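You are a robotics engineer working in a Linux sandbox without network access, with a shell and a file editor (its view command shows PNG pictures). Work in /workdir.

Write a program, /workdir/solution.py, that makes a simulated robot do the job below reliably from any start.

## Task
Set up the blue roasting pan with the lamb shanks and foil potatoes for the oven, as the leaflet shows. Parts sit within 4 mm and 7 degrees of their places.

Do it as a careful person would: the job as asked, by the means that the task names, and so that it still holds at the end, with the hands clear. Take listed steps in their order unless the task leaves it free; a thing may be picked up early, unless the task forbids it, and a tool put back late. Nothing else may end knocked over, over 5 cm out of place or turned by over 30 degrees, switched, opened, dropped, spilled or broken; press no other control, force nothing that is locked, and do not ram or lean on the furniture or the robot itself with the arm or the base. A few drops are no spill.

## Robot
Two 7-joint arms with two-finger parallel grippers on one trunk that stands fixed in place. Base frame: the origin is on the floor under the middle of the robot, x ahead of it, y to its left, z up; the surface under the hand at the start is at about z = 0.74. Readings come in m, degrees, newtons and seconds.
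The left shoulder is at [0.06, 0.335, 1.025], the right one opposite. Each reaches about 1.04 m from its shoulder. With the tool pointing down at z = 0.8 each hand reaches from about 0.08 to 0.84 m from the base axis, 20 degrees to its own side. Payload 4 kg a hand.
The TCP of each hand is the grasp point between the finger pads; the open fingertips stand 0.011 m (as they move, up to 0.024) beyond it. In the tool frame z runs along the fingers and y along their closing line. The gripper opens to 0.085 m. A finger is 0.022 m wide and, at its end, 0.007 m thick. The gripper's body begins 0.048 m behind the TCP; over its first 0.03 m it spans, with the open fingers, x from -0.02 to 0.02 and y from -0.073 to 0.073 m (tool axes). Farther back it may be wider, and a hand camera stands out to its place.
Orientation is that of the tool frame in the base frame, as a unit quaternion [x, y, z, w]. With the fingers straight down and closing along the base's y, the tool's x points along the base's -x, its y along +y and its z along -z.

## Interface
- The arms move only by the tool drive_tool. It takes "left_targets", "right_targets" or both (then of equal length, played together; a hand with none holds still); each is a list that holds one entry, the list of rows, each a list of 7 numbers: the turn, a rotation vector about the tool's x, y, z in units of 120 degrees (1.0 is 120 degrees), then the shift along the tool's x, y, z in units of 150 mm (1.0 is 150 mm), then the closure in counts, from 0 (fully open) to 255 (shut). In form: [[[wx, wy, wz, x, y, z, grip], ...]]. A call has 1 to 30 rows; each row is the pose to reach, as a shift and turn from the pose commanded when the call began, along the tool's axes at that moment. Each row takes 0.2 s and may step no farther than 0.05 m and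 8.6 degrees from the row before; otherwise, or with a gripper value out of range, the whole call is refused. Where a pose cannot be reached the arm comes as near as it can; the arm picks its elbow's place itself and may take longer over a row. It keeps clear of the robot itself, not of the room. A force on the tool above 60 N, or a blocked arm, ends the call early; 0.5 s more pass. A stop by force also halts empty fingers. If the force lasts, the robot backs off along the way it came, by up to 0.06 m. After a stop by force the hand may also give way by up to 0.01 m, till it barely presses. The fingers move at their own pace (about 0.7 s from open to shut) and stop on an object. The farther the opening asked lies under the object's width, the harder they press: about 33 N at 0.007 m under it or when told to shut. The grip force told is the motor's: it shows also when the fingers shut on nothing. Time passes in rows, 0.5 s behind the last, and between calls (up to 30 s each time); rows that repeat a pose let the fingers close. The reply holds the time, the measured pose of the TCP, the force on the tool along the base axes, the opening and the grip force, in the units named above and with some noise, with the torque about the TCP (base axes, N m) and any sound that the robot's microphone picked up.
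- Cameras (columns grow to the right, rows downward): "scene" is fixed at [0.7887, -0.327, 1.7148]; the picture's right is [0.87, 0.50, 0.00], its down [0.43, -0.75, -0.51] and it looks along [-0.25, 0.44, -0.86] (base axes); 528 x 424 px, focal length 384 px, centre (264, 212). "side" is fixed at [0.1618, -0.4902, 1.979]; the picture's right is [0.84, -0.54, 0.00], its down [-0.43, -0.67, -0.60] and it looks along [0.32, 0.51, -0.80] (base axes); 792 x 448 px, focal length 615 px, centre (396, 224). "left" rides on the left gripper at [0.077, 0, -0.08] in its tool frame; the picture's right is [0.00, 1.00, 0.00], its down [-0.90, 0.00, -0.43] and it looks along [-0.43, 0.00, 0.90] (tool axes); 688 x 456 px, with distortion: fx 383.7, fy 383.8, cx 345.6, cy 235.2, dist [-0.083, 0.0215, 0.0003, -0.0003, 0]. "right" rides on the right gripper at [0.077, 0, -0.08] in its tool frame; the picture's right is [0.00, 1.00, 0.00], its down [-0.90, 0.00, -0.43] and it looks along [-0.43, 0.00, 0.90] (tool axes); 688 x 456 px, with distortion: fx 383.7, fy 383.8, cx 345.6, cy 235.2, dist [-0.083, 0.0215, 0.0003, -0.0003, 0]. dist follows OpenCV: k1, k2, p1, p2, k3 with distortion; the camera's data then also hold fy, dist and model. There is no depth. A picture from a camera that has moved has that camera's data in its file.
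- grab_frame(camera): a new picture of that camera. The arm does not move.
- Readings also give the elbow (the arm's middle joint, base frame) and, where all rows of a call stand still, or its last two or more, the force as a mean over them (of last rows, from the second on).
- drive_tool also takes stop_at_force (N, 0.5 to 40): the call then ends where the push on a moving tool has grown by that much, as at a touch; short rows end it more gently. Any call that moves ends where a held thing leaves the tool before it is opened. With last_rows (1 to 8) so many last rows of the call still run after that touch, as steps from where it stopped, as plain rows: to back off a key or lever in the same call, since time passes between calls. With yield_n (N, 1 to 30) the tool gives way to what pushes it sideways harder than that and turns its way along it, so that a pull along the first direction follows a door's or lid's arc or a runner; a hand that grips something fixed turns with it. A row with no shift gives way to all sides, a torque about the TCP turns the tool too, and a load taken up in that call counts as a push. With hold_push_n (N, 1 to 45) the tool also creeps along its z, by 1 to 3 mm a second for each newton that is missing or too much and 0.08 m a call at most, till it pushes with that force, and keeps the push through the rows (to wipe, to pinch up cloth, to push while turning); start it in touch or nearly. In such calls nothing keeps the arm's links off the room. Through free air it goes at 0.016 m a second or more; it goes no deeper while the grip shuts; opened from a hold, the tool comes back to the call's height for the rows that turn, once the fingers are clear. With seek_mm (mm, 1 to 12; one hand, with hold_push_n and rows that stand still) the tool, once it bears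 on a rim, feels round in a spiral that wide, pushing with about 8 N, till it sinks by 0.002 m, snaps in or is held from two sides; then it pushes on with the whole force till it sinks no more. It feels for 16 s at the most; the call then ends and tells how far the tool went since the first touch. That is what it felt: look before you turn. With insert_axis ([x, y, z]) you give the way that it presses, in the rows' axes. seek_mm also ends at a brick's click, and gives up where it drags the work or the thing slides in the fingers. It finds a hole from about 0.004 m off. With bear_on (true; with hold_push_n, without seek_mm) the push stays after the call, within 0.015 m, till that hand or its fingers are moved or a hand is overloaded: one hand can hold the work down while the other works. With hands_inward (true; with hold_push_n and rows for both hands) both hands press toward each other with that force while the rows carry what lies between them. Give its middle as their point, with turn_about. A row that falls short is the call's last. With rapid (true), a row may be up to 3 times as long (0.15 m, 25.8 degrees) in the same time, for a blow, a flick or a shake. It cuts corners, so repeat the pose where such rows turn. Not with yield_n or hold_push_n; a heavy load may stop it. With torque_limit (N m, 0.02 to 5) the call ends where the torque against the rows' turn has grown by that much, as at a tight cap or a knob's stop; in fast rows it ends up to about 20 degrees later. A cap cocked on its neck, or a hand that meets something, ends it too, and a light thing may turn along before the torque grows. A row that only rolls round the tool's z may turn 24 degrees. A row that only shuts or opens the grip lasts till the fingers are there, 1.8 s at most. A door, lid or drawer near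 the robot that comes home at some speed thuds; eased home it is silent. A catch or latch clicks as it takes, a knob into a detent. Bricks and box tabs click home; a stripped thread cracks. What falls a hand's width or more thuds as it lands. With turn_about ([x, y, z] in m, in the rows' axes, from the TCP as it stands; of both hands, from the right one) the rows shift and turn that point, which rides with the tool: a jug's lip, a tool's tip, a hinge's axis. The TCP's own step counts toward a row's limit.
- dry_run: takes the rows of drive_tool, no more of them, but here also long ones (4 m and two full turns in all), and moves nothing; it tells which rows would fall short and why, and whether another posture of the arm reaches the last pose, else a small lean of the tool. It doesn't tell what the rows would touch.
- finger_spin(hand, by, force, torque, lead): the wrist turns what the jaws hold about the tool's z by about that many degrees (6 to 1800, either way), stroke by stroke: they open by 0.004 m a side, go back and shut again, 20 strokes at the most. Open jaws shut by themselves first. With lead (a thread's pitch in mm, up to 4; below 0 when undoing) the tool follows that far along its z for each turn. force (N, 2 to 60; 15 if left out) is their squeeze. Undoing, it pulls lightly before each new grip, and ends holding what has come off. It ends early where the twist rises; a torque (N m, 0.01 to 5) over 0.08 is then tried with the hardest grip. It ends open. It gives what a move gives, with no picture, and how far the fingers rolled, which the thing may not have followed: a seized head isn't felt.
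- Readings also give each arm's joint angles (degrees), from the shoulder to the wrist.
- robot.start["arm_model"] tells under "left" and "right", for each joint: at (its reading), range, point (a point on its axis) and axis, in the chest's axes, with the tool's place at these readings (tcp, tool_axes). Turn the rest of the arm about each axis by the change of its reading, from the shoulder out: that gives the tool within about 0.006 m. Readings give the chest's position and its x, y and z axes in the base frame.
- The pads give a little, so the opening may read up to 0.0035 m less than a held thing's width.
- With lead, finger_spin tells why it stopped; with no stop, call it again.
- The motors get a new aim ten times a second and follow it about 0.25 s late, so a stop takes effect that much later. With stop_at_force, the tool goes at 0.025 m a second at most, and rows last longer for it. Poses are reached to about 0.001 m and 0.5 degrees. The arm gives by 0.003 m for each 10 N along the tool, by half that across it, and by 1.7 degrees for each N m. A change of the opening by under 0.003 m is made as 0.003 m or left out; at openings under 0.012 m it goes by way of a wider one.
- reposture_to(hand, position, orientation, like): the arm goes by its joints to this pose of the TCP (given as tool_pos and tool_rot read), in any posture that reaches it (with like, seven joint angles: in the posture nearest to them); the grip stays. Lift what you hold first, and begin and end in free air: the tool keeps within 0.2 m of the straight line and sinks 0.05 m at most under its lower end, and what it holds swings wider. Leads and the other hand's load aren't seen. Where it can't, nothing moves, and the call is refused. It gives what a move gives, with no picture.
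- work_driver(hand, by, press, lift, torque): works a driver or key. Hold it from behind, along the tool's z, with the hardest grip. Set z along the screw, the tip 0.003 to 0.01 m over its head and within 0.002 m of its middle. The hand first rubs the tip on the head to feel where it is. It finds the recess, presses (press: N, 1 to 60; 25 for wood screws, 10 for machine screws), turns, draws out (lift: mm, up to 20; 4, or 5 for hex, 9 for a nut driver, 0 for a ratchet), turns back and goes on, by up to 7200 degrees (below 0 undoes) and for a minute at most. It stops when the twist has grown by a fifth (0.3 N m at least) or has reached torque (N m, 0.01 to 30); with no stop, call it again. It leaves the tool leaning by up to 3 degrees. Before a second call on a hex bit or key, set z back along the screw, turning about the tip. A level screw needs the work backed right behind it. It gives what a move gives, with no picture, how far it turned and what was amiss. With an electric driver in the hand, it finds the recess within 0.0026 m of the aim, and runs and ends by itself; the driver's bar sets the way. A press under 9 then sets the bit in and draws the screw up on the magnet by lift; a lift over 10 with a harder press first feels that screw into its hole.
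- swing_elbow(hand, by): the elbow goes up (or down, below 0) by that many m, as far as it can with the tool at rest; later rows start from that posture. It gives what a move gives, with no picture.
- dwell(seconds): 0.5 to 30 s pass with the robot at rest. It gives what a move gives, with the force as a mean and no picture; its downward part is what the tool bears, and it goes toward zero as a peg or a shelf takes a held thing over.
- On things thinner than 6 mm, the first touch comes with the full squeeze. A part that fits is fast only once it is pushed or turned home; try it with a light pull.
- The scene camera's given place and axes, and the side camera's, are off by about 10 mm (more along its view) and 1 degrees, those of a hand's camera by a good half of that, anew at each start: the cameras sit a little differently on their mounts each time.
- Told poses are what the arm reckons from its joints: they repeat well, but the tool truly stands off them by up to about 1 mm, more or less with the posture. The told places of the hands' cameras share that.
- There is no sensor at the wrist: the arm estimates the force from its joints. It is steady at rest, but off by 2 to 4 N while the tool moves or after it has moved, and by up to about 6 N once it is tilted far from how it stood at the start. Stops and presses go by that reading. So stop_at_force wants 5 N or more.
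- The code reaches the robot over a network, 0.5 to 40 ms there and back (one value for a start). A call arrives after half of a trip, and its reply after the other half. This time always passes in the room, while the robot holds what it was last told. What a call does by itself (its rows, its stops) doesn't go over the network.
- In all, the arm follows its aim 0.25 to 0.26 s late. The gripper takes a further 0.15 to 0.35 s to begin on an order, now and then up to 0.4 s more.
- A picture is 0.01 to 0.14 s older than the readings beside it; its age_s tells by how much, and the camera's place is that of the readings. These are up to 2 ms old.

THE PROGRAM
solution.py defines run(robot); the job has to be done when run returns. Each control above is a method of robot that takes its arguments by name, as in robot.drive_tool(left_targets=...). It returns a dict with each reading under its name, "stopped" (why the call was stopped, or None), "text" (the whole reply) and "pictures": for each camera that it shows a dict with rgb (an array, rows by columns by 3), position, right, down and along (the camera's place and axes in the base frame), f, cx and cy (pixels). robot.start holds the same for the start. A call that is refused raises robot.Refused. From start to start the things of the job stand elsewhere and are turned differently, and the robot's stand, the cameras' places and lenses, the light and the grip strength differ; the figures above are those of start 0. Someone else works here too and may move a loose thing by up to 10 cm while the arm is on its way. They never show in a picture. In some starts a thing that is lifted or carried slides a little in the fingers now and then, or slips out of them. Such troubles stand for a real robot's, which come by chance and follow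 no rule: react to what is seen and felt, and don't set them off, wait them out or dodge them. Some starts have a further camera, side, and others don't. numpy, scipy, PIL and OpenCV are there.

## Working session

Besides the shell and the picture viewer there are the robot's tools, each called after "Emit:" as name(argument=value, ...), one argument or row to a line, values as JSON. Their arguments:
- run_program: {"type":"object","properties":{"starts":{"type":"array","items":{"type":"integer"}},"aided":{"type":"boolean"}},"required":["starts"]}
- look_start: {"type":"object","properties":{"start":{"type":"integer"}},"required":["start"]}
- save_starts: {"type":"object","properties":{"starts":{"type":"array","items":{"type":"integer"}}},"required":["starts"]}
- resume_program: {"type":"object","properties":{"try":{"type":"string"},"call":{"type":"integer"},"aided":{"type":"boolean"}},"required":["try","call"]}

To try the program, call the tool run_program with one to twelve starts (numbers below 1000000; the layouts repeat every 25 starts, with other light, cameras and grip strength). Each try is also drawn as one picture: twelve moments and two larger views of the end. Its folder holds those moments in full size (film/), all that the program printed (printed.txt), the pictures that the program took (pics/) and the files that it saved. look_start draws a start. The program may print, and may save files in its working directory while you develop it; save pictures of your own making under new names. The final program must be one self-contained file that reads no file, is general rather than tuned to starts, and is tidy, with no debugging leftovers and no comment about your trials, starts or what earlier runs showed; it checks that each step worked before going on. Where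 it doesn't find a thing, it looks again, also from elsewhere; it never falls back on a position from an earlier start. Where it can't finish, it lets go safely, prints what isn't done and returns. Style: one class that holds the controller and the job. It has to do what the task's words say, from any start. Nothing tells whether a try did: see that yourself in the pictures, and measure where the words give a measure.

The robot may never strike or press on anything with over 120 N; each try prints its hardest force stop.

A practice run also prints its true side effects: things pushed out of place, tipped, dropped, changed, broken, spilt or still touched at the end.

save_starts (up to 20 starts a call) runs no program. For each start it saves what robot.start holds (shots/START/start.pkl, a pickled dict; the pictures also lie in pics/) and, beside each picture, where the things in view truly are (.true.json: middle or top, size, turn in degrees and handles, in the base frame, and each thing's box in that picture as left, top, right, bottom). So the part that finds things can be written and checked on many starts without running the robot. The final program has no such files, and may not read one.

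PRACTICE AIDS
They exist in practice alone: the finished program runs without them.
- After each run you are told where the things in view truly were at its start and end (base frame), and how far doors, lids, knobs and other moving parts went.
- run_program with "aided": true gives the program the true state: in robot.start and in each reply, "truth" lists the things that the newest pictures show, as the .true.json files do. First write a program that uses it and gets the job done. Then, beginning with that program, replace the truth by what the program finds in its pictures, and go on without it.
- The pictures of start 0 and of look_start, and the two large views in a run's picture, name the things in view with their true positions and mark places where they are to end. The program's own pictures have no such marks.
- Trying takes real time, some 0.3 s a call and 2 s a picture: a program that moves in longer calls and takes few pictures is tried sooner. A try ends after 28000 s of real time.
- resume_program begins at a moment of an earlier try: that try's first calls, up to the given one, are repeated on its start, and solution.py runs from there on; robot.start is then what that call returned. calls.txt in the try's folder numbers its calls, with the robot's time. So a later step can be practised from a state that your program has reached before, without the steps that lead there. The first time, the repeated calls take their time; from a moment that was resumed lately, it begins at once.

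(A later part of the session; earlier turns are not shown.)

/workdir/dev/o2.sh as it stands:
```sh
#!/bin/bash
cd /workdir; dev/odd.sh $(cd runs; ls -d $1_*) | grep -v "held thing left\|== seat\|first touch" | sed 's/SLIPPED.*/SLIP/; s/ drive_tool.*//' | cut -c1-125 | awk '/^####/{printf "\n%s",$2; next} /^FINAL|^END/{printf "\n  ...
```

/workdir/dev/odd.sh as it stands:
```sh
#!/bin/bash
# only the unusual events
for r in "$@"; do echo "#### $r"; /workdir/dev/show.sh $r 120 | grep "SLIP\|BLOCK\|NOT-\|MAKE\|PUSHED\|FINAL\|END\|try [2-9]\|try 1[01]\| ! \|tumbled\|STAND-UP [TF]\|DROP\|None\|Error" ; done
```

Emit:
run_program(
  starts=[309,316,305,306,308,312,314,317,319,320,322,323],
  aided=true,
)

```text
start 309: the program ran to its end; ended at 399 s after 219 calls; force stops 0; side effects: none; picture: runs/026_start309/film.png
truly, at the start (base frame, m): pan divider middle [0.454, 0.551, 0.762], turned -156.0 degrees; bone rest middle [0.453, 0.731, 0.761], turned 8.0 degrees; potato rack middle [0.882, 0.186, 0.768], turned -91.0 degrees; lamb shank middle [0.627, 0.856, 0.771], turned 178.0 degrees; lamb shank middle [0.693, 0.701, 0.779], turned -3.0 degrees; foil-wrapped potato middle [0.54, 0.23, 0.764], turned 97.0 degrees; foil-wrapped potato middle [0.479, 0.062, 0.764], turned 170.0 degrees; foil-wrapped potato middle [0.412, 0.383, 0.764], turned 37.0 degrees; foil-wrapped potato middle [0.613, 0.116, 0.764], turned 50.0 degrees; flame ring middle [0.58, -0.07, 0.746], turned -90.0 degrees; gas knob middle [0.513, -0.16, 0.752], turned -90.0 degrees; gas jet middle [0.515, -0.22, 0.749], turned -90.0 degrees; blue roasting pan middle [0.68, 0.465, 0.766], turned -90.0 degrees; red meat board middle [0.693, 0.746, 0.745], turned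 -90.0 degrees; spill dish middle [0.736, -0.063, 0.749], turned -90.0 degrees
truly, at the end (base frame, m): pan divider middle [0.681, 0.464, 0.767], turned 90.0 degrees; bone rest middle [0.725, 0.542, 0.766], turned 90.0 degrees; potato rack middle [0.68, 0.388, 0.773], turned -90.0 degrees; lamb shank middle [0.679, 0.509, 0.774], turned 1.0 degrees; lamb shank middle [0.677, 0.575, 0.774], turned 0.0 degrees; foil-wrapped potato middle [0.633, 0.354, 0.773], turned 2.0 degrees; foil-wrapped potato middle [0.631, 0.422, 0.773], turned -179.0 degrees; foil-wrapped potato middle [0.729, 0.356, 0.773], turned -1.0 degrees; foil-wrapped potato middle [0.727, 0.422, 0.773], turned -2.0 degrees; flame cap middle [0.508, -0.433, 0.747], turned -90.0 degrees; blue roasting pan middle [0.68, 0.465, 0.766], turned -90.0 degrees
The pan is set up as the leaflet shows.

start 316: the program ran to its end; ended at 438 s after 237 calls; force stops 0; side effects: none; picture: runs/026_start316/film.png
truly, at the start (base frame, m): pan divider middle [0.438, 0.314, 0.762], turned -177.0 degrees; bone rest middle [0.498, 0.614, 0.761], turned 78.0 degrees; potato rack middle [0.895, 0.05, 0.768], turned 94.0 degrees; lamb shank middle [0.754, 0.755, 0.77], turned 0.0 degrees; lamb shank middle [0.415, 0.477, 0.769], turned -6.0 degrees; foil-wrapped potato middle [0.49, 0.152, 0.764], turned -35.0 degrees; foil-wrapped potato middle [0.452, -0.049, 0.764], turned 103.0 degrees; foil-wrapped potato middle [0.61, 0.14, 0.764], turned -158.0 degrees; foil-wrapped potato middle [0.554, -0.012, 0.764], turned 21.0 degrees; flame ring middle [0.58, -0.17, 0.746], turned -90.0 degrees; gas knob middle [0.513, -0.26, 0.752], turned -90.0 degrees; spill dish middle [0.736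, -0.163, 0.749], turned -90.0 degrees; gas jet middle [0.515, -0.32, 0.749], turned -90.0 degrees; blue roasting pan middle [0.68, 0.365, 0.766], turned -90.0 degrees; gas ring body middle [0.702, -0.375, 0.778], turned -90.0 degrees
truly, at the end (base frame, m): pan divider middle [0.68, 0.366, 0.767], turned -90.0 degrees; bone rest middle [0.726, 0.441, 0.766], turned 90.0 degrees; potato rack middle [0.681, 0.29, 0.773], turned 90.0 degrees; lamb shank middle [0.68, 0.408, 0.774], turned 1.0 degrees; lamb shank middle [0.679, 0.473, 0.774], turned 0.0 degrees; foil-wrapped potato middle [0.73, 0.255, 0.773], turned -2.0 degrees; foil-wrapped potato middle [0.631, 0.322, 0.773], turned 177.0 degrees; foil-wrapped potato middle [0.633, 0.255, 0.773], turned -2.0 degrees; foil-wrapped potato middle [0.728, 0.322, 0.773], turned -2.0 degrees; blue roasting pan middle [0.68, 0.365, 0.766], turned -90.0 degrees; gas jet middle [0.515, -0.32, 0.749], turned -90.0 degrees; flame cap middle [0.508, -0.533, 0.747], turned -90.0 degrees; gas knob middle [0.513, -0.26, 0.752], turned -90.0 degrees
The pan is set up as the leaflet shows.

start 305: the program ran to its end; ended at 354 s after 206 calls; force stops 0; side effects: none; picture: runs/026_start305/film.png
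truly, at the start (base frame, m): pan divider middle [0.417, 0.308, 0.762], turned -79.0 degrees; bone rest middle [0.425, 0.517, 0.761], turned -97.0 degrees; potato rack middle [0.853, 0.073, 0.768], turned -94.0 degrees; lamb shank middle [0.556, 0.7, 0.779], turned 177.0 degrees; lamb shank middle [0.665, 0.605, 0.779], turned -2.0 degrees; foil-wrapped potato middle [0.433, 0.221, 0.764], turned -29.0 degrees; foil-wrapped potato middle [0.647, 0.117, 0.764], turned 153.0 degrees; foil-wrapped potato middle [0.503, -0.051, 0.764], turned -72.0 degrees; foil-wrapped potato middle [0.411, 0.086, 0.764], turned -124.0 degrees; red meat board middle [0.664, 0.651, 0.745], turned -89.0 degrees; flame ring middle [0.58, -0.17, 0.746], turned -90.0 degrees; blue roasting pan middle [0.68, 0.365, 0.766], turned -90.0 degrees; gas knob middle [0.513, -0.26, 0.752], turned -90.0 degrees; gas jet middle [0.515, -0.32, 0.749], turned -90.0 degrees
truly, at the end (base frame, m): pan divider middle [0.68, 0.366, 0.767], turned -90.0 degrees; bone rest middle [0.726, 0.441, 0.766], turned -90.0 degrees; potato rack middle [0.68, 0.288, 0.773], turned -90.0 degrees; lamb shank middle [0.681, 0.406, 0.774], turned -1.0 degrees; lamb shank middle [0.679, 0.474, 0.774], turned 0.0 degrees; foil-wrapped potato middle [0.728, 0.255, 0.773], turned -1.0 degrees; foil-wrapped potato middle [0.632, 0.253, 0.773], turned -179.0 degrees; foil-wrapped potato middle [0.631, 0.321, 0.773], turned -2.0 degrees; foil-wrapped potato middle [0.727, 0.32, 0.773], turned 0.0 degrees; blue roasting pan middle [0.68, 0.365, 0.766], turned -90.0 degrees; gas jet middle [0.515, -0.32, 0.749], turned -90.0 degrees; flame cap middle [0.508, -0.533, 0.747], turned -90.0 degrees; gas knob middle [0.513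, -0.26, 0.752], turned -90.0 degrees
The pan is set up as the leaflet shows.

start 306: the program ran to its end; ended at 445 s after 237 calls; force stops 0; side effects: none; picture: runs/026_start306/film.png
truly, at the start (base frame, m): pan divider middle [0.482, 0.346, 0.762], turned -4.0 degrees; bone rest middle [0.397, 0.437, 0.761], turned -126.0 degrees; potato rack middle [0.818, 0.037, 0.768], turned -6.0 degrees; lamb shank middle [0.593, 0.709, 0.779], turned -174.0 degrees; lamb shank middle [0.356, 0.575, 0.769], turned -152.0 degrees; foil-wrapped potato middle [0.391, 0.253, 0.764], turned 100.0 degrees; foil-wrapped potato middle [0.444, 0.09, 0.764], turned 159.0 degrees; foil-wrapped potato middle [0.557, 0.143, 0.764], turned -1.0 degrees; foil-wrapped potato middle [0.592, 0.045, 0.764], turned 34.0 degrees; flame cap middle [0.508, -0.533, 0.747], turned -90.0 degrees; inner crown middle [0.513, -0.447, 0.748], turned -90.0 degrees; ring cover middle [0.616, -0.565, 0.746], turned -90.0 degrees; pot support middle [0.569, -0.679, 0.787], turned -90.0 degrees; pot support middle [0.615, -0.679, 0.787], turned -90.0 degrees; gas jet middle [0.515, -0.32, 0.749], turned -90.0 degrees; gas ring body middle [0.702, -0.375, 0.778], turned -90.0 degrees
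truly, at the end (base frame, m): pan divider middle [0.68, 0.366, 0.767], turned -90.0 degrees; bone rest middle [0.726, 0.441, 0.766], turned -90.0 degrees; potato rack middle [0.679, 0.288, 0.773], turned 89.0 degrees; lamb shank middle [0.679, 0.409, 0.774], turned 0.0 degrees; lamb shank middle [0.68, 0.475, 0.774], turned 0.0 degrees; foil-wrapped potato middle [0.728, 0.321, 0.773], turned 176.0 degrees; foil-wrapped potato middle [0.727, 0.254, 0.773], turned 179.0 degrees; foil-wrapped potato middle [0.632, 0.322, 0.773], turned -3.0 degrees; foil-wrapped potato middle [0.631, 0.255, 0.773], turned -2.0 degrees; inner crown middle [0.513, -0.447, 0.748], turned -90.0 degrees; blue roasting pan middle [0.68, 0.365, 0.766], turned -90.0 degrees; gas jet middle [0.515, -0.32, 0.749], turned -90.0 degrees; flame cap middle [0.508, -0.533, 0.747], turned -90.0 degrees; gas knob middle [0.513, -0.26, 0.752], turned -90.0 degrees; ring cover middle [0.616, -0.565, 0.746], turned -90.0 degrees
The pan is set up as the leaflet shows.

start 308: the program ran to its end; ended at 103 s after 54 calls; force stops 0; side effects: none; picture: runs/026_start308/film.png
truly, at the start (base frame, m): pan divider middle [0.433, 0.552, 0.762], turned -111.0 degrees; bone rest middle [0.457, 0.728, 0.761], turned 119.0 degrees; potato rack middle [0.864, 0.132, 0.768], turned -102.0 degrees; lamb shank middle [0.664, 0.767, 0.779], turned 22.0 degrees; lamb shank middle [0.694, 0.651, 0.779], turned -3.0 degrees; foil-wrapped potato middle [0.44, 0.233, 0.764], turned -142.0 degrees; foil-wrapped potato middle [0.567, 0.04, 0.764], turned 148.0 degrees; foil-wrapped potato middle [0.664, 0.131, 0.764], turned 101.0 degrees; foil-wrapped potato middle [0.475, 0.389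, 0.764], turned -54.0 degrees; flame ring middle [0.58, -0.12, 0.746], turned -90.0 degrees; gas knob middle [0.513, -0.21, 0.752], turned -90.0 degrees; gas jet middle [0.515, -0.27, 0.749], turned -90.0 degrees
truly, at the end (base frame, m): pan divider middle [0.433, 0.552, 0.762], turned -111.0 degrees; bone rest middle [0.457, 0.728, 0.761], turned 119.0 degrees; potato rack middle [0.864, 0.132, 0.768], turned -102.0 degrees; lamb shank middle [0.664, 0.767, 0.779], turned 22.0 degrees; lamb shank middle [0.694, 0.651, 0.779], turned -3.0 degrees; foil-wrapped potato middle [0.44, 0.233, 0.764], turned -142.0 degrees; foil-wrapped potato middle [0.567, 0.04, 0.764], turned 148.0 degrees; foil-wrapped potato middle [0.664, 0.131, 0.764], turned 101.0 degrees; foil-wrapped potato middle [0.475, 0.389, 0.764], turned -54.0 degrees; inner crown middle [0.513, -0.397, 0.748], turned -90.0 degrees; flame cap middle [0.508, -0.483, 0.747], turned -90.0 degrees; blue roasting pan middle [0.68, 0.415, 0.766], turned -90.0 degrees; gas knob middle [0.513, -0.21, 0.752], turned -90.0 degrees
Cannot go on: a divider is not to be found
Not done: the divider is not in its place at (0, 0) mm from the pan's middle.
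Not done: the rest is not in its place at (46, 76) mm from the pan's middle.
Not done: the rack is not in its place at (0, -77) mm from the pan's middle.
Not done: the shank is not in its place at (0, 109) mm from the pan's middle.
Not done: the shank is not in its place at (0, 43) mm from the pan's middle.
Not done: the potato is not in its place at (48, -110) mm from the pan's middle.
Not done: the potato is not in its place at (-48, -110) mm from the pan's middle.
Not done: the potato is not in its place at (48, -44) mm from the pan's middle.
Not done: the potato is not in its place at (-48, -44) mm from the pan's middle.

start 312: the program ran to its end; ended at 361 s after 193 calls; force stops 0; side effects: none; picture: runs/026_start312/film.png
truly, at the start (base frame, m): pan divider middle [0.416, 0.412, 0.762], turned -86.0 degrees; bone rest middle [0.354, 0.621, 0.761], turned -99.0 degrees; potato rack middle [0.846, 0.107, 0.768], turned 15.0 degrees; lamb shank middle [0.673, 0.783, 0.779], turned 177.0 degrees; lamb shank middle [0.678, 0.668, 0.779], turned -5.0 degrees; foil-wrapped potato middle [0.597, 0.113, 0.764], turned -179.0 degrees; foil-wrapped potato middle [0.406, 0.145, 0.764], turned 143.0 degrees; foil-wrapped potato middle [0.49, 0.334, 0.764], turned -77.0 degrees; foil-wrapped potato middle [0.626, 0.032, 0.764], turned 178.0 degrees; flame cap middle [0.508, -0.483, 0.747], turned -90.0 degrees; inner crown middle [0.513, -0.397, 0.748], turned -90.0 degrees; pot support middle [0.569, -0.629, 0.787], turned -90.0 degrees; ring cover middle [0.616, -0.515, 0.746], turned -90.0 degrees; pot support middle [0.615, -0.629, 0.787], turned -90.0 degrees; pot support middle [0.661, -0.629, 0.787], turned -90.0 degrees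; gas ring body middle [0.702, -0.325, 0.778], turned -90.0 degrees
truly, at the end (base frame, m): pan divider middle [0.68, 0.416, 0.767], turned -90.0 degrees; bone rest middle [0.726, 0.492, 0.766], turned -89.0 degrees; potato rack middle [0.68, 0.338, 0.773], turned 90.0 degrees; lamb shank middle [0.68, 0.457, 0.774], turned 0.0 degrees; lamb shank middle [0.68, 0.524, 0.774], turned 0.0 degrees; foil-wrapped potato middle [0.727, 0.372, 0.773], turned -177.0 degrees; foil-wrapped potato middle [0.631, 0.303, 0.773], turned 178.0 degrees; foil-wrapped potato middle [0.729, 0.305, 0.773], turned 178.0 degrees; foil-wrapped potato middle [0.631, 0.37, 0.773], turned -179.0 degrees; inner crown middle [0.513, -0.397, 0.748], turned -90.0 degrees; flame cap middle [0.508, -0.483, 0.747], turned -90.0 degrees; blue roasting pan middle [0.68, 0.415, 0.766], turned -90.0 degrees; gas jet middle [0.515, -0.27, 0.749], turned -90.0 degrees; pot support middle [0.569, -0.629, 0.787], turned -90.0 degrees; gas knob middle [0.513, -0.21, 0.752], turned -90.0 degrees; ring cover middle [0.616, -0.515, 0.746], turned -90.0 degrees
The pan is set up as the leaflet shows.

start 314: the program ran to its end; ended at 191 s after 115 calls; force stops 0; side effects: none; picture: runs/026_start314/film.png
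truly, at the start (base frame, m): pan divider middle [0.563, 0.418, 0.762], turned 172.0 degrees; bone rest middle [0.464, 0.536, 0.761], turned -163.0 degrees; potato rack middle [0.886, 0.101, 0.768], turned 124.0 degrees; lamb shank middle [0.763, 0.708, 0.779], turned 16.0 degrees; lamb shank middle [0.544, 0.716, 0.769], turned -116.0 degrees; foil-wrapped potato middle [0.686, 0.022, 0.764], turned -62.0 degrees; foil-wrapped potato middle [0.652, 0.123, 0.764], turned 11.0 degrees; foil-wrapped potato middle [0.507, -0.004, 0.764], turned 167.0 degrees; foil-wrapped potato middle [0.45, 0.425, 0.764], turned 131.0 degrees; flame cap middle [0.558, -0.483, 0.747], turned -90.0 degrees; inner crown middle [0.563, -0.397, 0.748], turned -90.0 degrees; pot support middle [0.619, -0.629, 0.787], turned -90.0 degrees; blue roasting pan middle [0.73, 0.415, 0.766], turned -90.0 degrees; ring cover middle [0.666, -0.515, 0.746], turned -90.0 degrees; pot support middle [0.665, -0.629, 0.787], turned -90.0 degrees; gas jet middle [0.565, -0.27, 0.749], turned -90.0 degrees
truly, at the end (base frame, m): pan divider middle [0.731, 0.415, 0.767], turned 90.0 degrees; bone rest middle [0.776, 0.492, 0.766], turned -90.0 degrees; potato rack middle [0.731, 0.338, 0.773], turned 90.0 degrees; lamb shank middle [0.73, 0.523, 0.774], turned 0.0 degrees; lamb shank middle [0.544, 0.716, 0.769], turned -116.0 degrees; foil-wrapped potato middle [0.686, 0.022, 0.764], turned -62.0 degrees; foil-wrapped potato middle [0.652, 0.123, 0.764], turned 11.0 degrees; foil-wrapped potato middle [0.507, -0.004, 0.764], turned 167.0 degrees; foil-wrapped potato middle [0.45, 0.425, 0.764], turned 131.0 degrees; inner crown middle [0.563, -0.397, 0.748], turned -90.0 degrees; blue roasting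 pan middle [0.73, 0.415, 0.766], turned -90.0 degrees; gas jet middle [0.565, -0.27, 0.749], turned -90.0 degrees; gas knob middle [0.563, -0.21, 0.752], turned -90.0 degrees
Cannot go on: the shank will not go into its place
Not done: the shank is not in its place at (0, 43) mm from the pan's middle.
Not done: the potato is not in its place at (48, -110) mm from the pan's middle.
Not done: the potato is not in its place at (-48, -110) mm from the pan's middle.
Not done: the potato is not in its place at (48, -44) mm from the pan's middle.
Not done: the potato is not in its place at (-48, -44) mm from the pan's middle.

start 317: the program ran to its end; ended at 332 s after 185 calls; force stops 0; side effects: none; picture: runs/026_start317/film.png
truly, at the start (base frame, m): pan divider middle [0.436, 0.282, 0.762], turned 88.0 degrees; bone rest middle [0.49, 0.41, 0.761], turned 167.0 degrees; potato rack middle [0.884, 0.032, 0.768], turned 103.0 degrees; lamb shank middle [0.787, 0.694, 0.779], turned 13.0 degrees; lamb shank middle [0.694, 0.601, 0.779], turned -3.0 degrees; foil-wrapped potato middle [0.599, 0.056, 0.764], turned 100.0 degrees; foil-wrapped potato middle [0.402, -0.01, 0.764], turned -133.0 degrees; foil-wrapped potato middle [0.637, -0.036, 0.764], turned 177.0 degrees; foil-wrapped potato middle [0.46, 0.176, 0.764], turned -83.0 degrees; blue roasting pan middle [0.68, 0.365, 0.766], turned -90.0 degrees; flame ring middle [0.58, -0.17, 0.746], turned -90.0 degrees; red meat board middle [0.693, 0.647, 0.745], turned -90.0 degrees; gas knob middle [0.513, -0.26, 0.752], turned -90.0 degrees
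truly, at the end (base frame, m): pan divider middle [0.681, 0.366, 0.767], turned 90.0 degrees; bone rest middle [0.726, 0.441, 0.766], turned -90.0 degrees; potato rack middle [0.681, 0.288, 0.773], turned 90.0 degrees; lamb shank middle [0.678, 0.473, 0.774], turned 0.0 degrees; lamb shank middle [0.679, 0.407, 0.774], turned 1.0 degrees; foil-wrapped potato middle [0.633, 0.256, 0.773], turned 0.0 degrees; foil-wrapped potato middle [0.727, 0.32, 0.773], turned 0.0 degrees; foil-wrapped potato middle [0.631, 0.322, 0.773], turned 178.0 degrees; foil-wrapped potato middle [0.728, 0.255, 0.773], turned -180.0 degrees; inner crown middle [0.513, -0.447, 0.748], turned -90.0 degrees; blue roasting pan middle [0.68, 0.365, 0.766], turned -90.0 degrees; gas jet middle [0.515, -0.32, 0.749], turned -90.0 degrees; flame cap middle [0.508, -0.533, 0.747], turned -90.0 degrees; gas knob middle [0.513, -0.26, 0.752], turned -90.0 degrees; ring cover middle [0.616, -0.565, 0.746], turned -90.0 degrees
The pan is set up as the leaflet shows.

start 319: the program ran to its end; ended at 405 s after 237 calls; force stops 0; side effects: none; picture: runs/026_start319/film.png
truly, at the start (base frame, m): pan divider middle [0.409, 0.596, 0.762], turned 8.0 degrees; bone rest middle [0.527, 0.45, 0.761], turned 109.0 degrees; potato rack middle [0.848, 0.116, 0.768], turned 18.0 degrees; lamb shank middle [0.706, 0.758, 0.779], turned 6.0 degrees; lamb shank middle [0.709, 0.666, 0.779], turned -1.0 degrees; foil-wrapped potato middle [0.683, 0.163, 0.764], turned -19.0 degrees; foil-wrapped potato middle [0.483, 0.038, 0.764], turned 2.0 degrees; foil-wrapped potato middle [0.523, 0.163, 0.764], turned 160.0 degrees; foil-wrapped potato middle [0.463, 0.283, 0.764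], turned 76.0 degrees; flame cap middle [0.558, -0.483, 0.747], turned -90.0 degrees; inner crown middle [0.563, -0.397, 0.748], turned -90.0 degrees; ring cover middle [0.666, -0.515, 0.746], turned -90.0 degrees; pot support middle [0.619, -0.629, 0.787], turned -90.0 degrees; gas jet middle [0.565, -0.27, 0.749], turned -90.0 degrees; pot support middle [0.665, -0.629, 0.787], turned -90.0 degrees; gas ring body middle [0.752, -0.325, 0.778], turned -90.0 degrees
truly, at the end (base frame, m): pan divider middle [0.73, 0.415, 0.767], turned -90.0 degrees; bone rest middle [0.776, 0.492, 0.766], turned -90.0 degrees; potato rack middle [0.73, 0.338, 0.773], turned 90.0 degrees; lamb shank middle [0.732, 0.458, 0.774], turned 1.0 degrees; lamb shank middle [0.73, 0.524, 0.774], turned 0.0 degrees; foil-wrapped potato middle [0.681, 0.372, 0.773], turned -1.0 degrees; foil-wrapped potato middle [0.683, 0.306, 0.773], turned 0.0 degrees; foil-wrapped potato middle [0.778, 0.305, 0.773], turned 179.0 degrees; foil-wrapped potato middle [0.779, 0.371, 0.773], turned 0.0 degrees; flame cap middle [0.558, -0.483, 0.747], turned -90.0 degrees; blue roasting pan middle [0.73, 0.415, 0.766], turned -90.0 degrees; gas knob middle [0.563, -0.21, 0.752], turned -90.0 degrees
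The pan is set up as the leaflet shows.

start 320: the program ran to its end; ended at 456 s after 258 calls; force stops 0; side effects: none; picture: runs/026_start320/film.png
truly, at the start (base frame, m): pan divider middle [0.454, 0.316, 0.762], turned -141.0 degrees; bone rest middle [0.488, 0.551, 0.761], turned 13.0 degrees; potato rack middle [0.886, -0.004, 0.768], turned 36.0 degrees; lamb shank middle [0.666, 0.672, 0.779], turned -13.0 degrees; lamb shank middle [0.693, 0.551, 0.779], turned -3.0 degrees; foil-wrapped potato middle [0.338, 0.218, 0.764], turned -95.0 degrees; foil-wrapped potato middle [0.577, -0.103, 0.764], turned 68.0 degrees; foil-wrapped potato middle [0.501, 0.102, 0.764], turned 12.0 degrees; foil-wrapped potato middle [0.696, -0.016, 0.764], turned 91.0 degrees; blue roasting pan middle [0.68, 0.315, 0.766], turned -90.0 degrees; red meat board middle [0.693, 0.597, 0.745], turned -90.0 degrees; flame ring middle [0.58, -0.22, 0.746], turned -90.0 degrees; gas knob middle [0.513, -0.31, 0.752], turned -90.0 degrees
truly, at the end (base frame, m): pan divider middle [0.68, 0.316, 0.767], turned -90.0 degrees; bone rest middle [0.726, 0.392, 0.766], turned 91.0 degrees; potato rack middle [0.679, 0.237, 0.773], turned 90.0 degrees; lamb shank middle [0.681, 0.423, 0.774], turned 1.0 degrees; lamb shank middle [0.679, 0.356, 0.774], turned 0.0 degrees; foil-wrapped potato middle [0.727, 0.271, 0.773], turned -1.0 degrees; foil-wrapped potato middle [0.632, 0.271, 0.773], turned 178.0 degrees; foil-wrapped potato middle [0.726, 0.204, 0.774], turned 2.0 degrees; foil-wrapped potato middle [0.63, 0.203, 0.773], turned 2.0 degrees; gas jet middle [0.515, -0.37, 0.749], turned -90.0 degrees; blue roasting pan middle [0.68, 0.315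, 0.766], turned -90.0 degrees; inner crown middle [0.513, -0.497, 0.748], turned -90.0 degrees; gas knob middle [0.513, -0.31, 0.752], turned -90.0 degrees; flame cap middle [0.508, -0.583, 0.747], turned -90.0 degrees
The pan is set up as the leaflet shows.

start 322: the program ran to its end; ended at 345 s after 196 calls; force stops 0; side effects: none; picture: runs/026_start322/film.png
truly, at the start (base frame, m): pan divider middle [0.466, 0.437, 0.762], turned -24.0 degrees; bone rest middle [0.57, 0.795, 0.761], turned -94.0 degrees; potato rack middle [0.916, 0.159, 0.768], turned -163.0 degrees; lamb shank middle [0.741, 0.804, 0.779], turned 4.0 degrees; lamb shank middle [0.462, 0.756, 0.769], turned 129.0 degrees; foil-wrapped potato middle [0.542, 0.277, 0.764], turned 112.0 degrees; foil-wrapped potato middle [0.589, 0.084, 0.764], turned 161.0 degrees; foil-wrapped potato middle [0.761, 0.223, 0.764], turned 26.0 degrees; foil-wrapped potato middle [0.728, 0.094, 0.764], turned 84.0 degrees; pot support middle [0.619, -0.579, 0.787], turned -90.0 degrees; flame cap middle [0.558, -0.433, 0.747], turned -90.0 degrees; pot support middle [0.665, -0.579, 0.787], turned -90.0 degrees; inner crown middle [0.563, -0.347, 0.748], turned -90.0 degrees; ring cover middle [0.666, -0.465, 0.746], turned -90.0 degrees; pot support middle [0.711, -0.579, 0.787], turned -90.0 degrees; blue draining holder middle [0.688, -0.583, 0.756], turned -90.0 degrees
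truly, at the end (base frame, m): pan divider middle [0.731, 0.465, 0.767], turned -90.0 degrees; bone rest middle [0.776, 0.541, 0.766], turned -90.0 degrees; potato rack middle [0.731, 0.389, 0.773], turned -90.0 degrees; lamb shank middle [0.73, 0.574, 0.774], turned 0.0 degrees; lamb shank middle [0.73, 0.509, 0.774], turned 0.0 degrees; foil-wrapped potato middle [0.681, 0.356, 0.773], turned -1.0 degrees; foil-wrapped potato middle [0.779, 0.355, 0.773], turned -180.0 degrees; foil-wrapped potato middle [0.779, 0.421, 0.773], turned 0.0 degrees; foil-wrapped potato middle [0.681, 0.421, 0.773], turned -2.0 degrees; blue roasting pan middle [0.73, 0.465, 0.766], turned -90.0 degrees
The pan is set up as the leaflet shows.

start 323: the program ran to its end; ended at 387 s after 207 calls; force stops 0; side effects: none; picture: runs/026_start323/film.png
truly, at the start (base frame, m): pan divider middle [0.587, 0.307, 0.762], turned 5.0 degrees; bone rest middle [0.522, 0.391, 0.761], turned 100.0 degrees; potato rack middle [0.87, -0.007, 0.768], turned 90.0 degrees; lamb shank middle [0.509, 0.537, 0.769], turned -177.0 degrees; lamb shank middle [0.682, 0.672, 0.779], turned -5.0 degrees; foil-wrapped potato middle [0.505, 0.227, 0.764], turned 121.0 degrees; foil-wrapped potato middle [0.504, -0.102, 0.764], turned -87.0 degrees; foil-wrapped potato middle [0.685, 0.023, 0.764], turned 163.0 degrees; foil-wrapped potato middle [0.528, 0.021, 0.764], turned 160.0 degrees; blue roasting pan middle [0.73, 0.315, 0.766], turned -90.0 degrees; red meat board middle [0.743, 0.597, 0.745], turned -90.0 degrees; flame ring middle [0.63, -0.22, 0.746], turned -90.0 degrees
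truly, at the end (base frame, m): pan divider middle [0.731, 0.316, 0.767], turned 90.0 degrees; bone rest middle [0.776, 0.391, 0.766], turned -90.0 degrees; potato rack middle [0.73, 0.237, 0.773], turned 90.0 degrees; lamb shank middle [0.73, 0.359, 0.774], turned 0.0 degrees; lamb shank middle [0.73, 0.424, 0.774], turned 0.0 degrees; foil-wrapped potato middle [0.778, 0.203, 0.773], turned 177.0 degrees; foil-wrapped potato middle [0.682, 0.272, 0.773], turned -2.0 degrees; foil-wrapped potato middle [0.681, 0.204, 0.773], turned 179.0 degrees; foil-wrapped potato middle [0.778, 0.272, 0.773], turned -179.0 degrees; gas jet middle [0.565, -0.37, 0.749], turned -90.0 degrees; inner crown middle [0.563, -0.497, 0.748], turned -90.0 degrees; blue roasting pan middle [0.73, 0.315, 0.766], turned -90.0 degrees; gas knob middle [0.563, -0.31, 0.752], turned -90.0 degrees; flame cap middle [0.558, -0.583, 0.747], turned -90.0 degrees
The pan is set up as the leaflet shows.
```

```bash
cd /workdir; dev/o2.sh 026
```

```text
026_start305 | 59 NOT-TAKEN 0.04 T [-69.2 68. -49.5] -2 tilt 0 |100 tumbled shank2 [-123.6 335.3 31.9] 176.8 T [0.9 0.3 2.1] 0 tilt 0 |100 MAKE-WAY shank2
   FINAL div(0,1) res(-0,0) rac(0,-0) sha(-1,-0) sha(1,-2) pot(-0,0) pot(-0,-2) pot(-1,-1) pot(-1,0)
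   END t 354.2 calls 206 pics 48 open 0 tries [1, 1, 2, 1, 2, 2, 1, 1, 1]
026_start306 | 44 NOT-TAKEN 0.0196 T [-1.3 -37. -54.8] 2 tilt 0 | 73 BLOCKED [-4.1 -2.8 24.3] [2.0, -0.2, 6.2] 0.018 T [4.1 11.5 24.] 0 tilt 24 | 89 SLIP |110 MAKE-WAY shank1 |140 MAKE-WAY shank2 |148 SLIP
   FINAL div(0,1) res(-0,0) rac(-1,-0) sha(0,1) sha(-1,1) pot(-1,-1) pot(-1,0) pot(-0,0) pot(-0,1)
   END t 444.9 calls 237 pics 53 open 0 tries [1, 2, 3, 2, 2, 1, 1, 1, 1]
026_start308 | 25 see divider8 11 0.72 None m0.00 other 0.46  | 39 see divider8 1 1.0 None m0.00 other 0.70  | 39 see divider8 1 0.72 None m0.00 other 0.70  | 41 see divider8 1 1.0 None m0.00 other 0.66  | 41 see divider8 1 0.72 None m0.00 other 0.66  | 53 see divider8 6 0.72 None m0.00 other 0.38  | 53 see divider8 6 0.72 None m0.00 other 0.38 
   FINAL
   END t 102.6 calls 54 pics 25 open 9 tries [0, 0, 0, 0, 0, 0, 0, 0, 0]
026_start309 | 92 tumbled shank2 [-53.4 391.3 25.1] 178.7 T [-1.5 0.2 0.9] -1 tilt 35 | 92 MAKE-WAY shank2 |107 tumbled shank2 [-113.2 326.4 34.3] 177.9 T [-1.3 -0.6 -0.3] 0 tilt 30 |196 PUSHED divider (0, 0, 22) [0. -2. 0.]
   FINAL div(1,-1) res(-1,1) rac(0,-0) sha(-3,1) sha(-1,1) pot(1,1) pot(1,-1) pot(-1,1) pot(-1,1)
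   END t 398.8 calls 219 pics 49 open 0 tries [1, 1, 1, 1, 3, 1, 3, 1, 1]
026_start312 | 90 MAKE-WAY shank1 |122 NOT-TAKEN 0.068 T [56.2 -38.8 -51.2] -2 tilt 0
   FINAL div(0,1) res(-0,1) rac(0,0) sha(0,0) sha(0,-1) pot(1,0) pot(-1,-2) pot(-1,1) pot(-1,-1)
   END t 360.9 calls 193 pics 45 open 0 tries [1, 1, 1, 1, 2, 2, 1, 1, 1]
026_start314 | 88 MAKE-WAY shank2 | 90 MAKE-WAY shank2 | 92 MAKE-WAY shank2 | 94 MAKE-WAY shank2 | 96 MAKE-WAY shank2 | 98 MAKE-WAY shank2 |100 MAKE-WAY shank2 |102 MAKE-WAY shank2 |104 MAKE-WAY shank2 |106 MAKE-WAY shank2 |108 MAKE-WAY shank2 |110 MAKE-WAY shank2 |112 MAKE-WAY shank2 |114 MAKE-WAY shank2
   FINAL div(1,0) res(0,1) rac(1,0) sha(0,-1)
   END t 190.9 calls 115 pics 37 open 5 tries [1, 1, 1, 1, 15, 0, 0, 0, 0]
026_start316 | 93 tumbled shank1 [73.5 389.7 23.5] 0.6 T [0.9 -0.1 1.5] -1 tilt 44 | 93 MAKE-WAY shank1 |100 NOT-TAKEN 0.034 T [16.1 32.1 -38.8] -1 tilt 44 |105 tumbled shank1 [73.5 389.7 23.7] 0.7 T [0.9 -0.1 1.3] -1 tilt 44 |105 MAKE-WAY shank1 |112 NOT-TAKEN 0.0255 T [15.7 26.2 -44.5] -1 tilt 42 |117 tumbled shank1 [74.6 389. 24.] 0.2 T [-0.2 0.6 1.] -0 tilt 42 |117 MAKE-WAY shank1 |122 NOT-TAKEN 0.0337 T [30.1 32.4 -37.6] -0 tilt 42 |127 tumbled shank1 [74.3 389.6 23.3] 0.6 T [0.1 -0. 1.7] -1 tilt 42 |127 MAKE-WAY shank1 |140 MAKE-WAY shank1
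   FINAL div(0,1) res(-0,0) rac(1,2) sha(-1,-1) sha(0,-0) pot(2,0) pot(1,0) pot(-0,1) pot(-1,1)
   END t 437.9 calls 237 pics 59 open 0 tries [1, 1, 1, 1, 6, 1, 1, 1, 1]
026_start317 | 76 tumbled shank2 [108.2 329.8 33.] 12.9 T [-0.9 -0.9 1.] 0 tilt 0
   FINAL div(1,1) res(-0,0) rac(1,-0) sha(-2,-1) sha(-1,-1) pot(-0,0) pot(1,1) pot(-1,-1) pot(-1,1)
   END t 331.5 calls 185 pics 43 open 0 tries [1, 1, 1, 1, 1, 2, 1, 1, 1]
026_start319 | 60 NOT-TAKEN 0.0399 T [-56.7 -36.4 -49.5] -0 tilt 0 |116 SLIP |129 SLIP |166 NOT-TAKEN 0.0683 T [-1.6 23.2 -59.1] -0 tilt 0 |173 NOT-TAKEN 0.0683 T [0.4 21.1 -59.2] -1 tilt 0
   FINAL div(0,0) res(0,1) rac(0,0) sha(0,0) sha(2,0) pot(0,0) pot(1,1) pot(1,0) pot(-1,1)
   END t 405.4 calls 237 pics 56 open 0 tries [1, 1, 2, 1, 1, 4, 3, 2, 1]
026_start320 |106 NOT-TAKEN 0.0684 T [0.7 -65.6 -49.9] 0 tilt 10 |250 PUSHED divider (0, 0, 22) [0. 2. 0.]
   FINAL div(0,1) res(-0,1) rac(-1,-1) sha(1,-1) sha(-1,-2) pot(-2,-1) pot(-2,-2) pot(-1,0) pot(-0,0)
   END t 456.4 calls 258 pics 51 open 0 tries [1, 1, 1, 1, 1, 5, 2, 5, 1]
026_start322 | 59 NOT-TAKEN 0.0403 T [-93.6 -67.1 -48.2] 0 tilt 0 | 63 MAKE-WAY rack0
   FINAL div(1,0) res(0,0) rac(1,1) sha(0,-0) sha(0,1) pot(1,-0) pot(-1,1) pot(1,-0) pot(-1,-0)
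   END t 345.1 calls 196 pics 46 open 0 tries [1, 1, 3, 1, 1, 1, 1, 2, 1]
026_start323 | 36 BLOCKED [8.5 -6.4 22.] [-2.8, 2.3, 9.1] 0.0032 T [-8. 6. 24.] -2 tilt 14 | 77 NOT-TAKEN 0.0397 T [97.6 7.9 -48.7] -0 tilt 0 |112 MAKE-WAY shank2
   FINAL div(1,1) res(0,0) rac(0,-1) sha(0,-0) sha(0,1) pot(0,-2) pot(-1,-1) pot(0,1) pot(0,1)
   END t 386.8 calls 207 pics 47 open 0 tries [2, 1, 2, 1, 2, 1, 1, 1, 1]
```

```bash
cd /workdir; ls; wc -l src/*.py; cat build.sh
```

```text
build.sh
dev
pics
runs
shots
solution.py
src
start0
view
  182 src/aided1.py
  251 src/p1_geometry.py
  234 src/p2_shapes.py
  158 src/p3_vision.py
  132 src/p4_maps.py
  695 src/p5_job.py
 1652 total
#!/bin/bash
# build.sh            -> final program;  build.sh dev [extra.py] -> with tracing
cd /workdir; cat src/p[1-5]_*.py > solution.py
if [ "$1" = dev ]; then cat dev/trace.py $2 >> solution.py; fi
python3 -c "import ast;ast.parse(open('solution.py').read())" && wc -l solution.py
```

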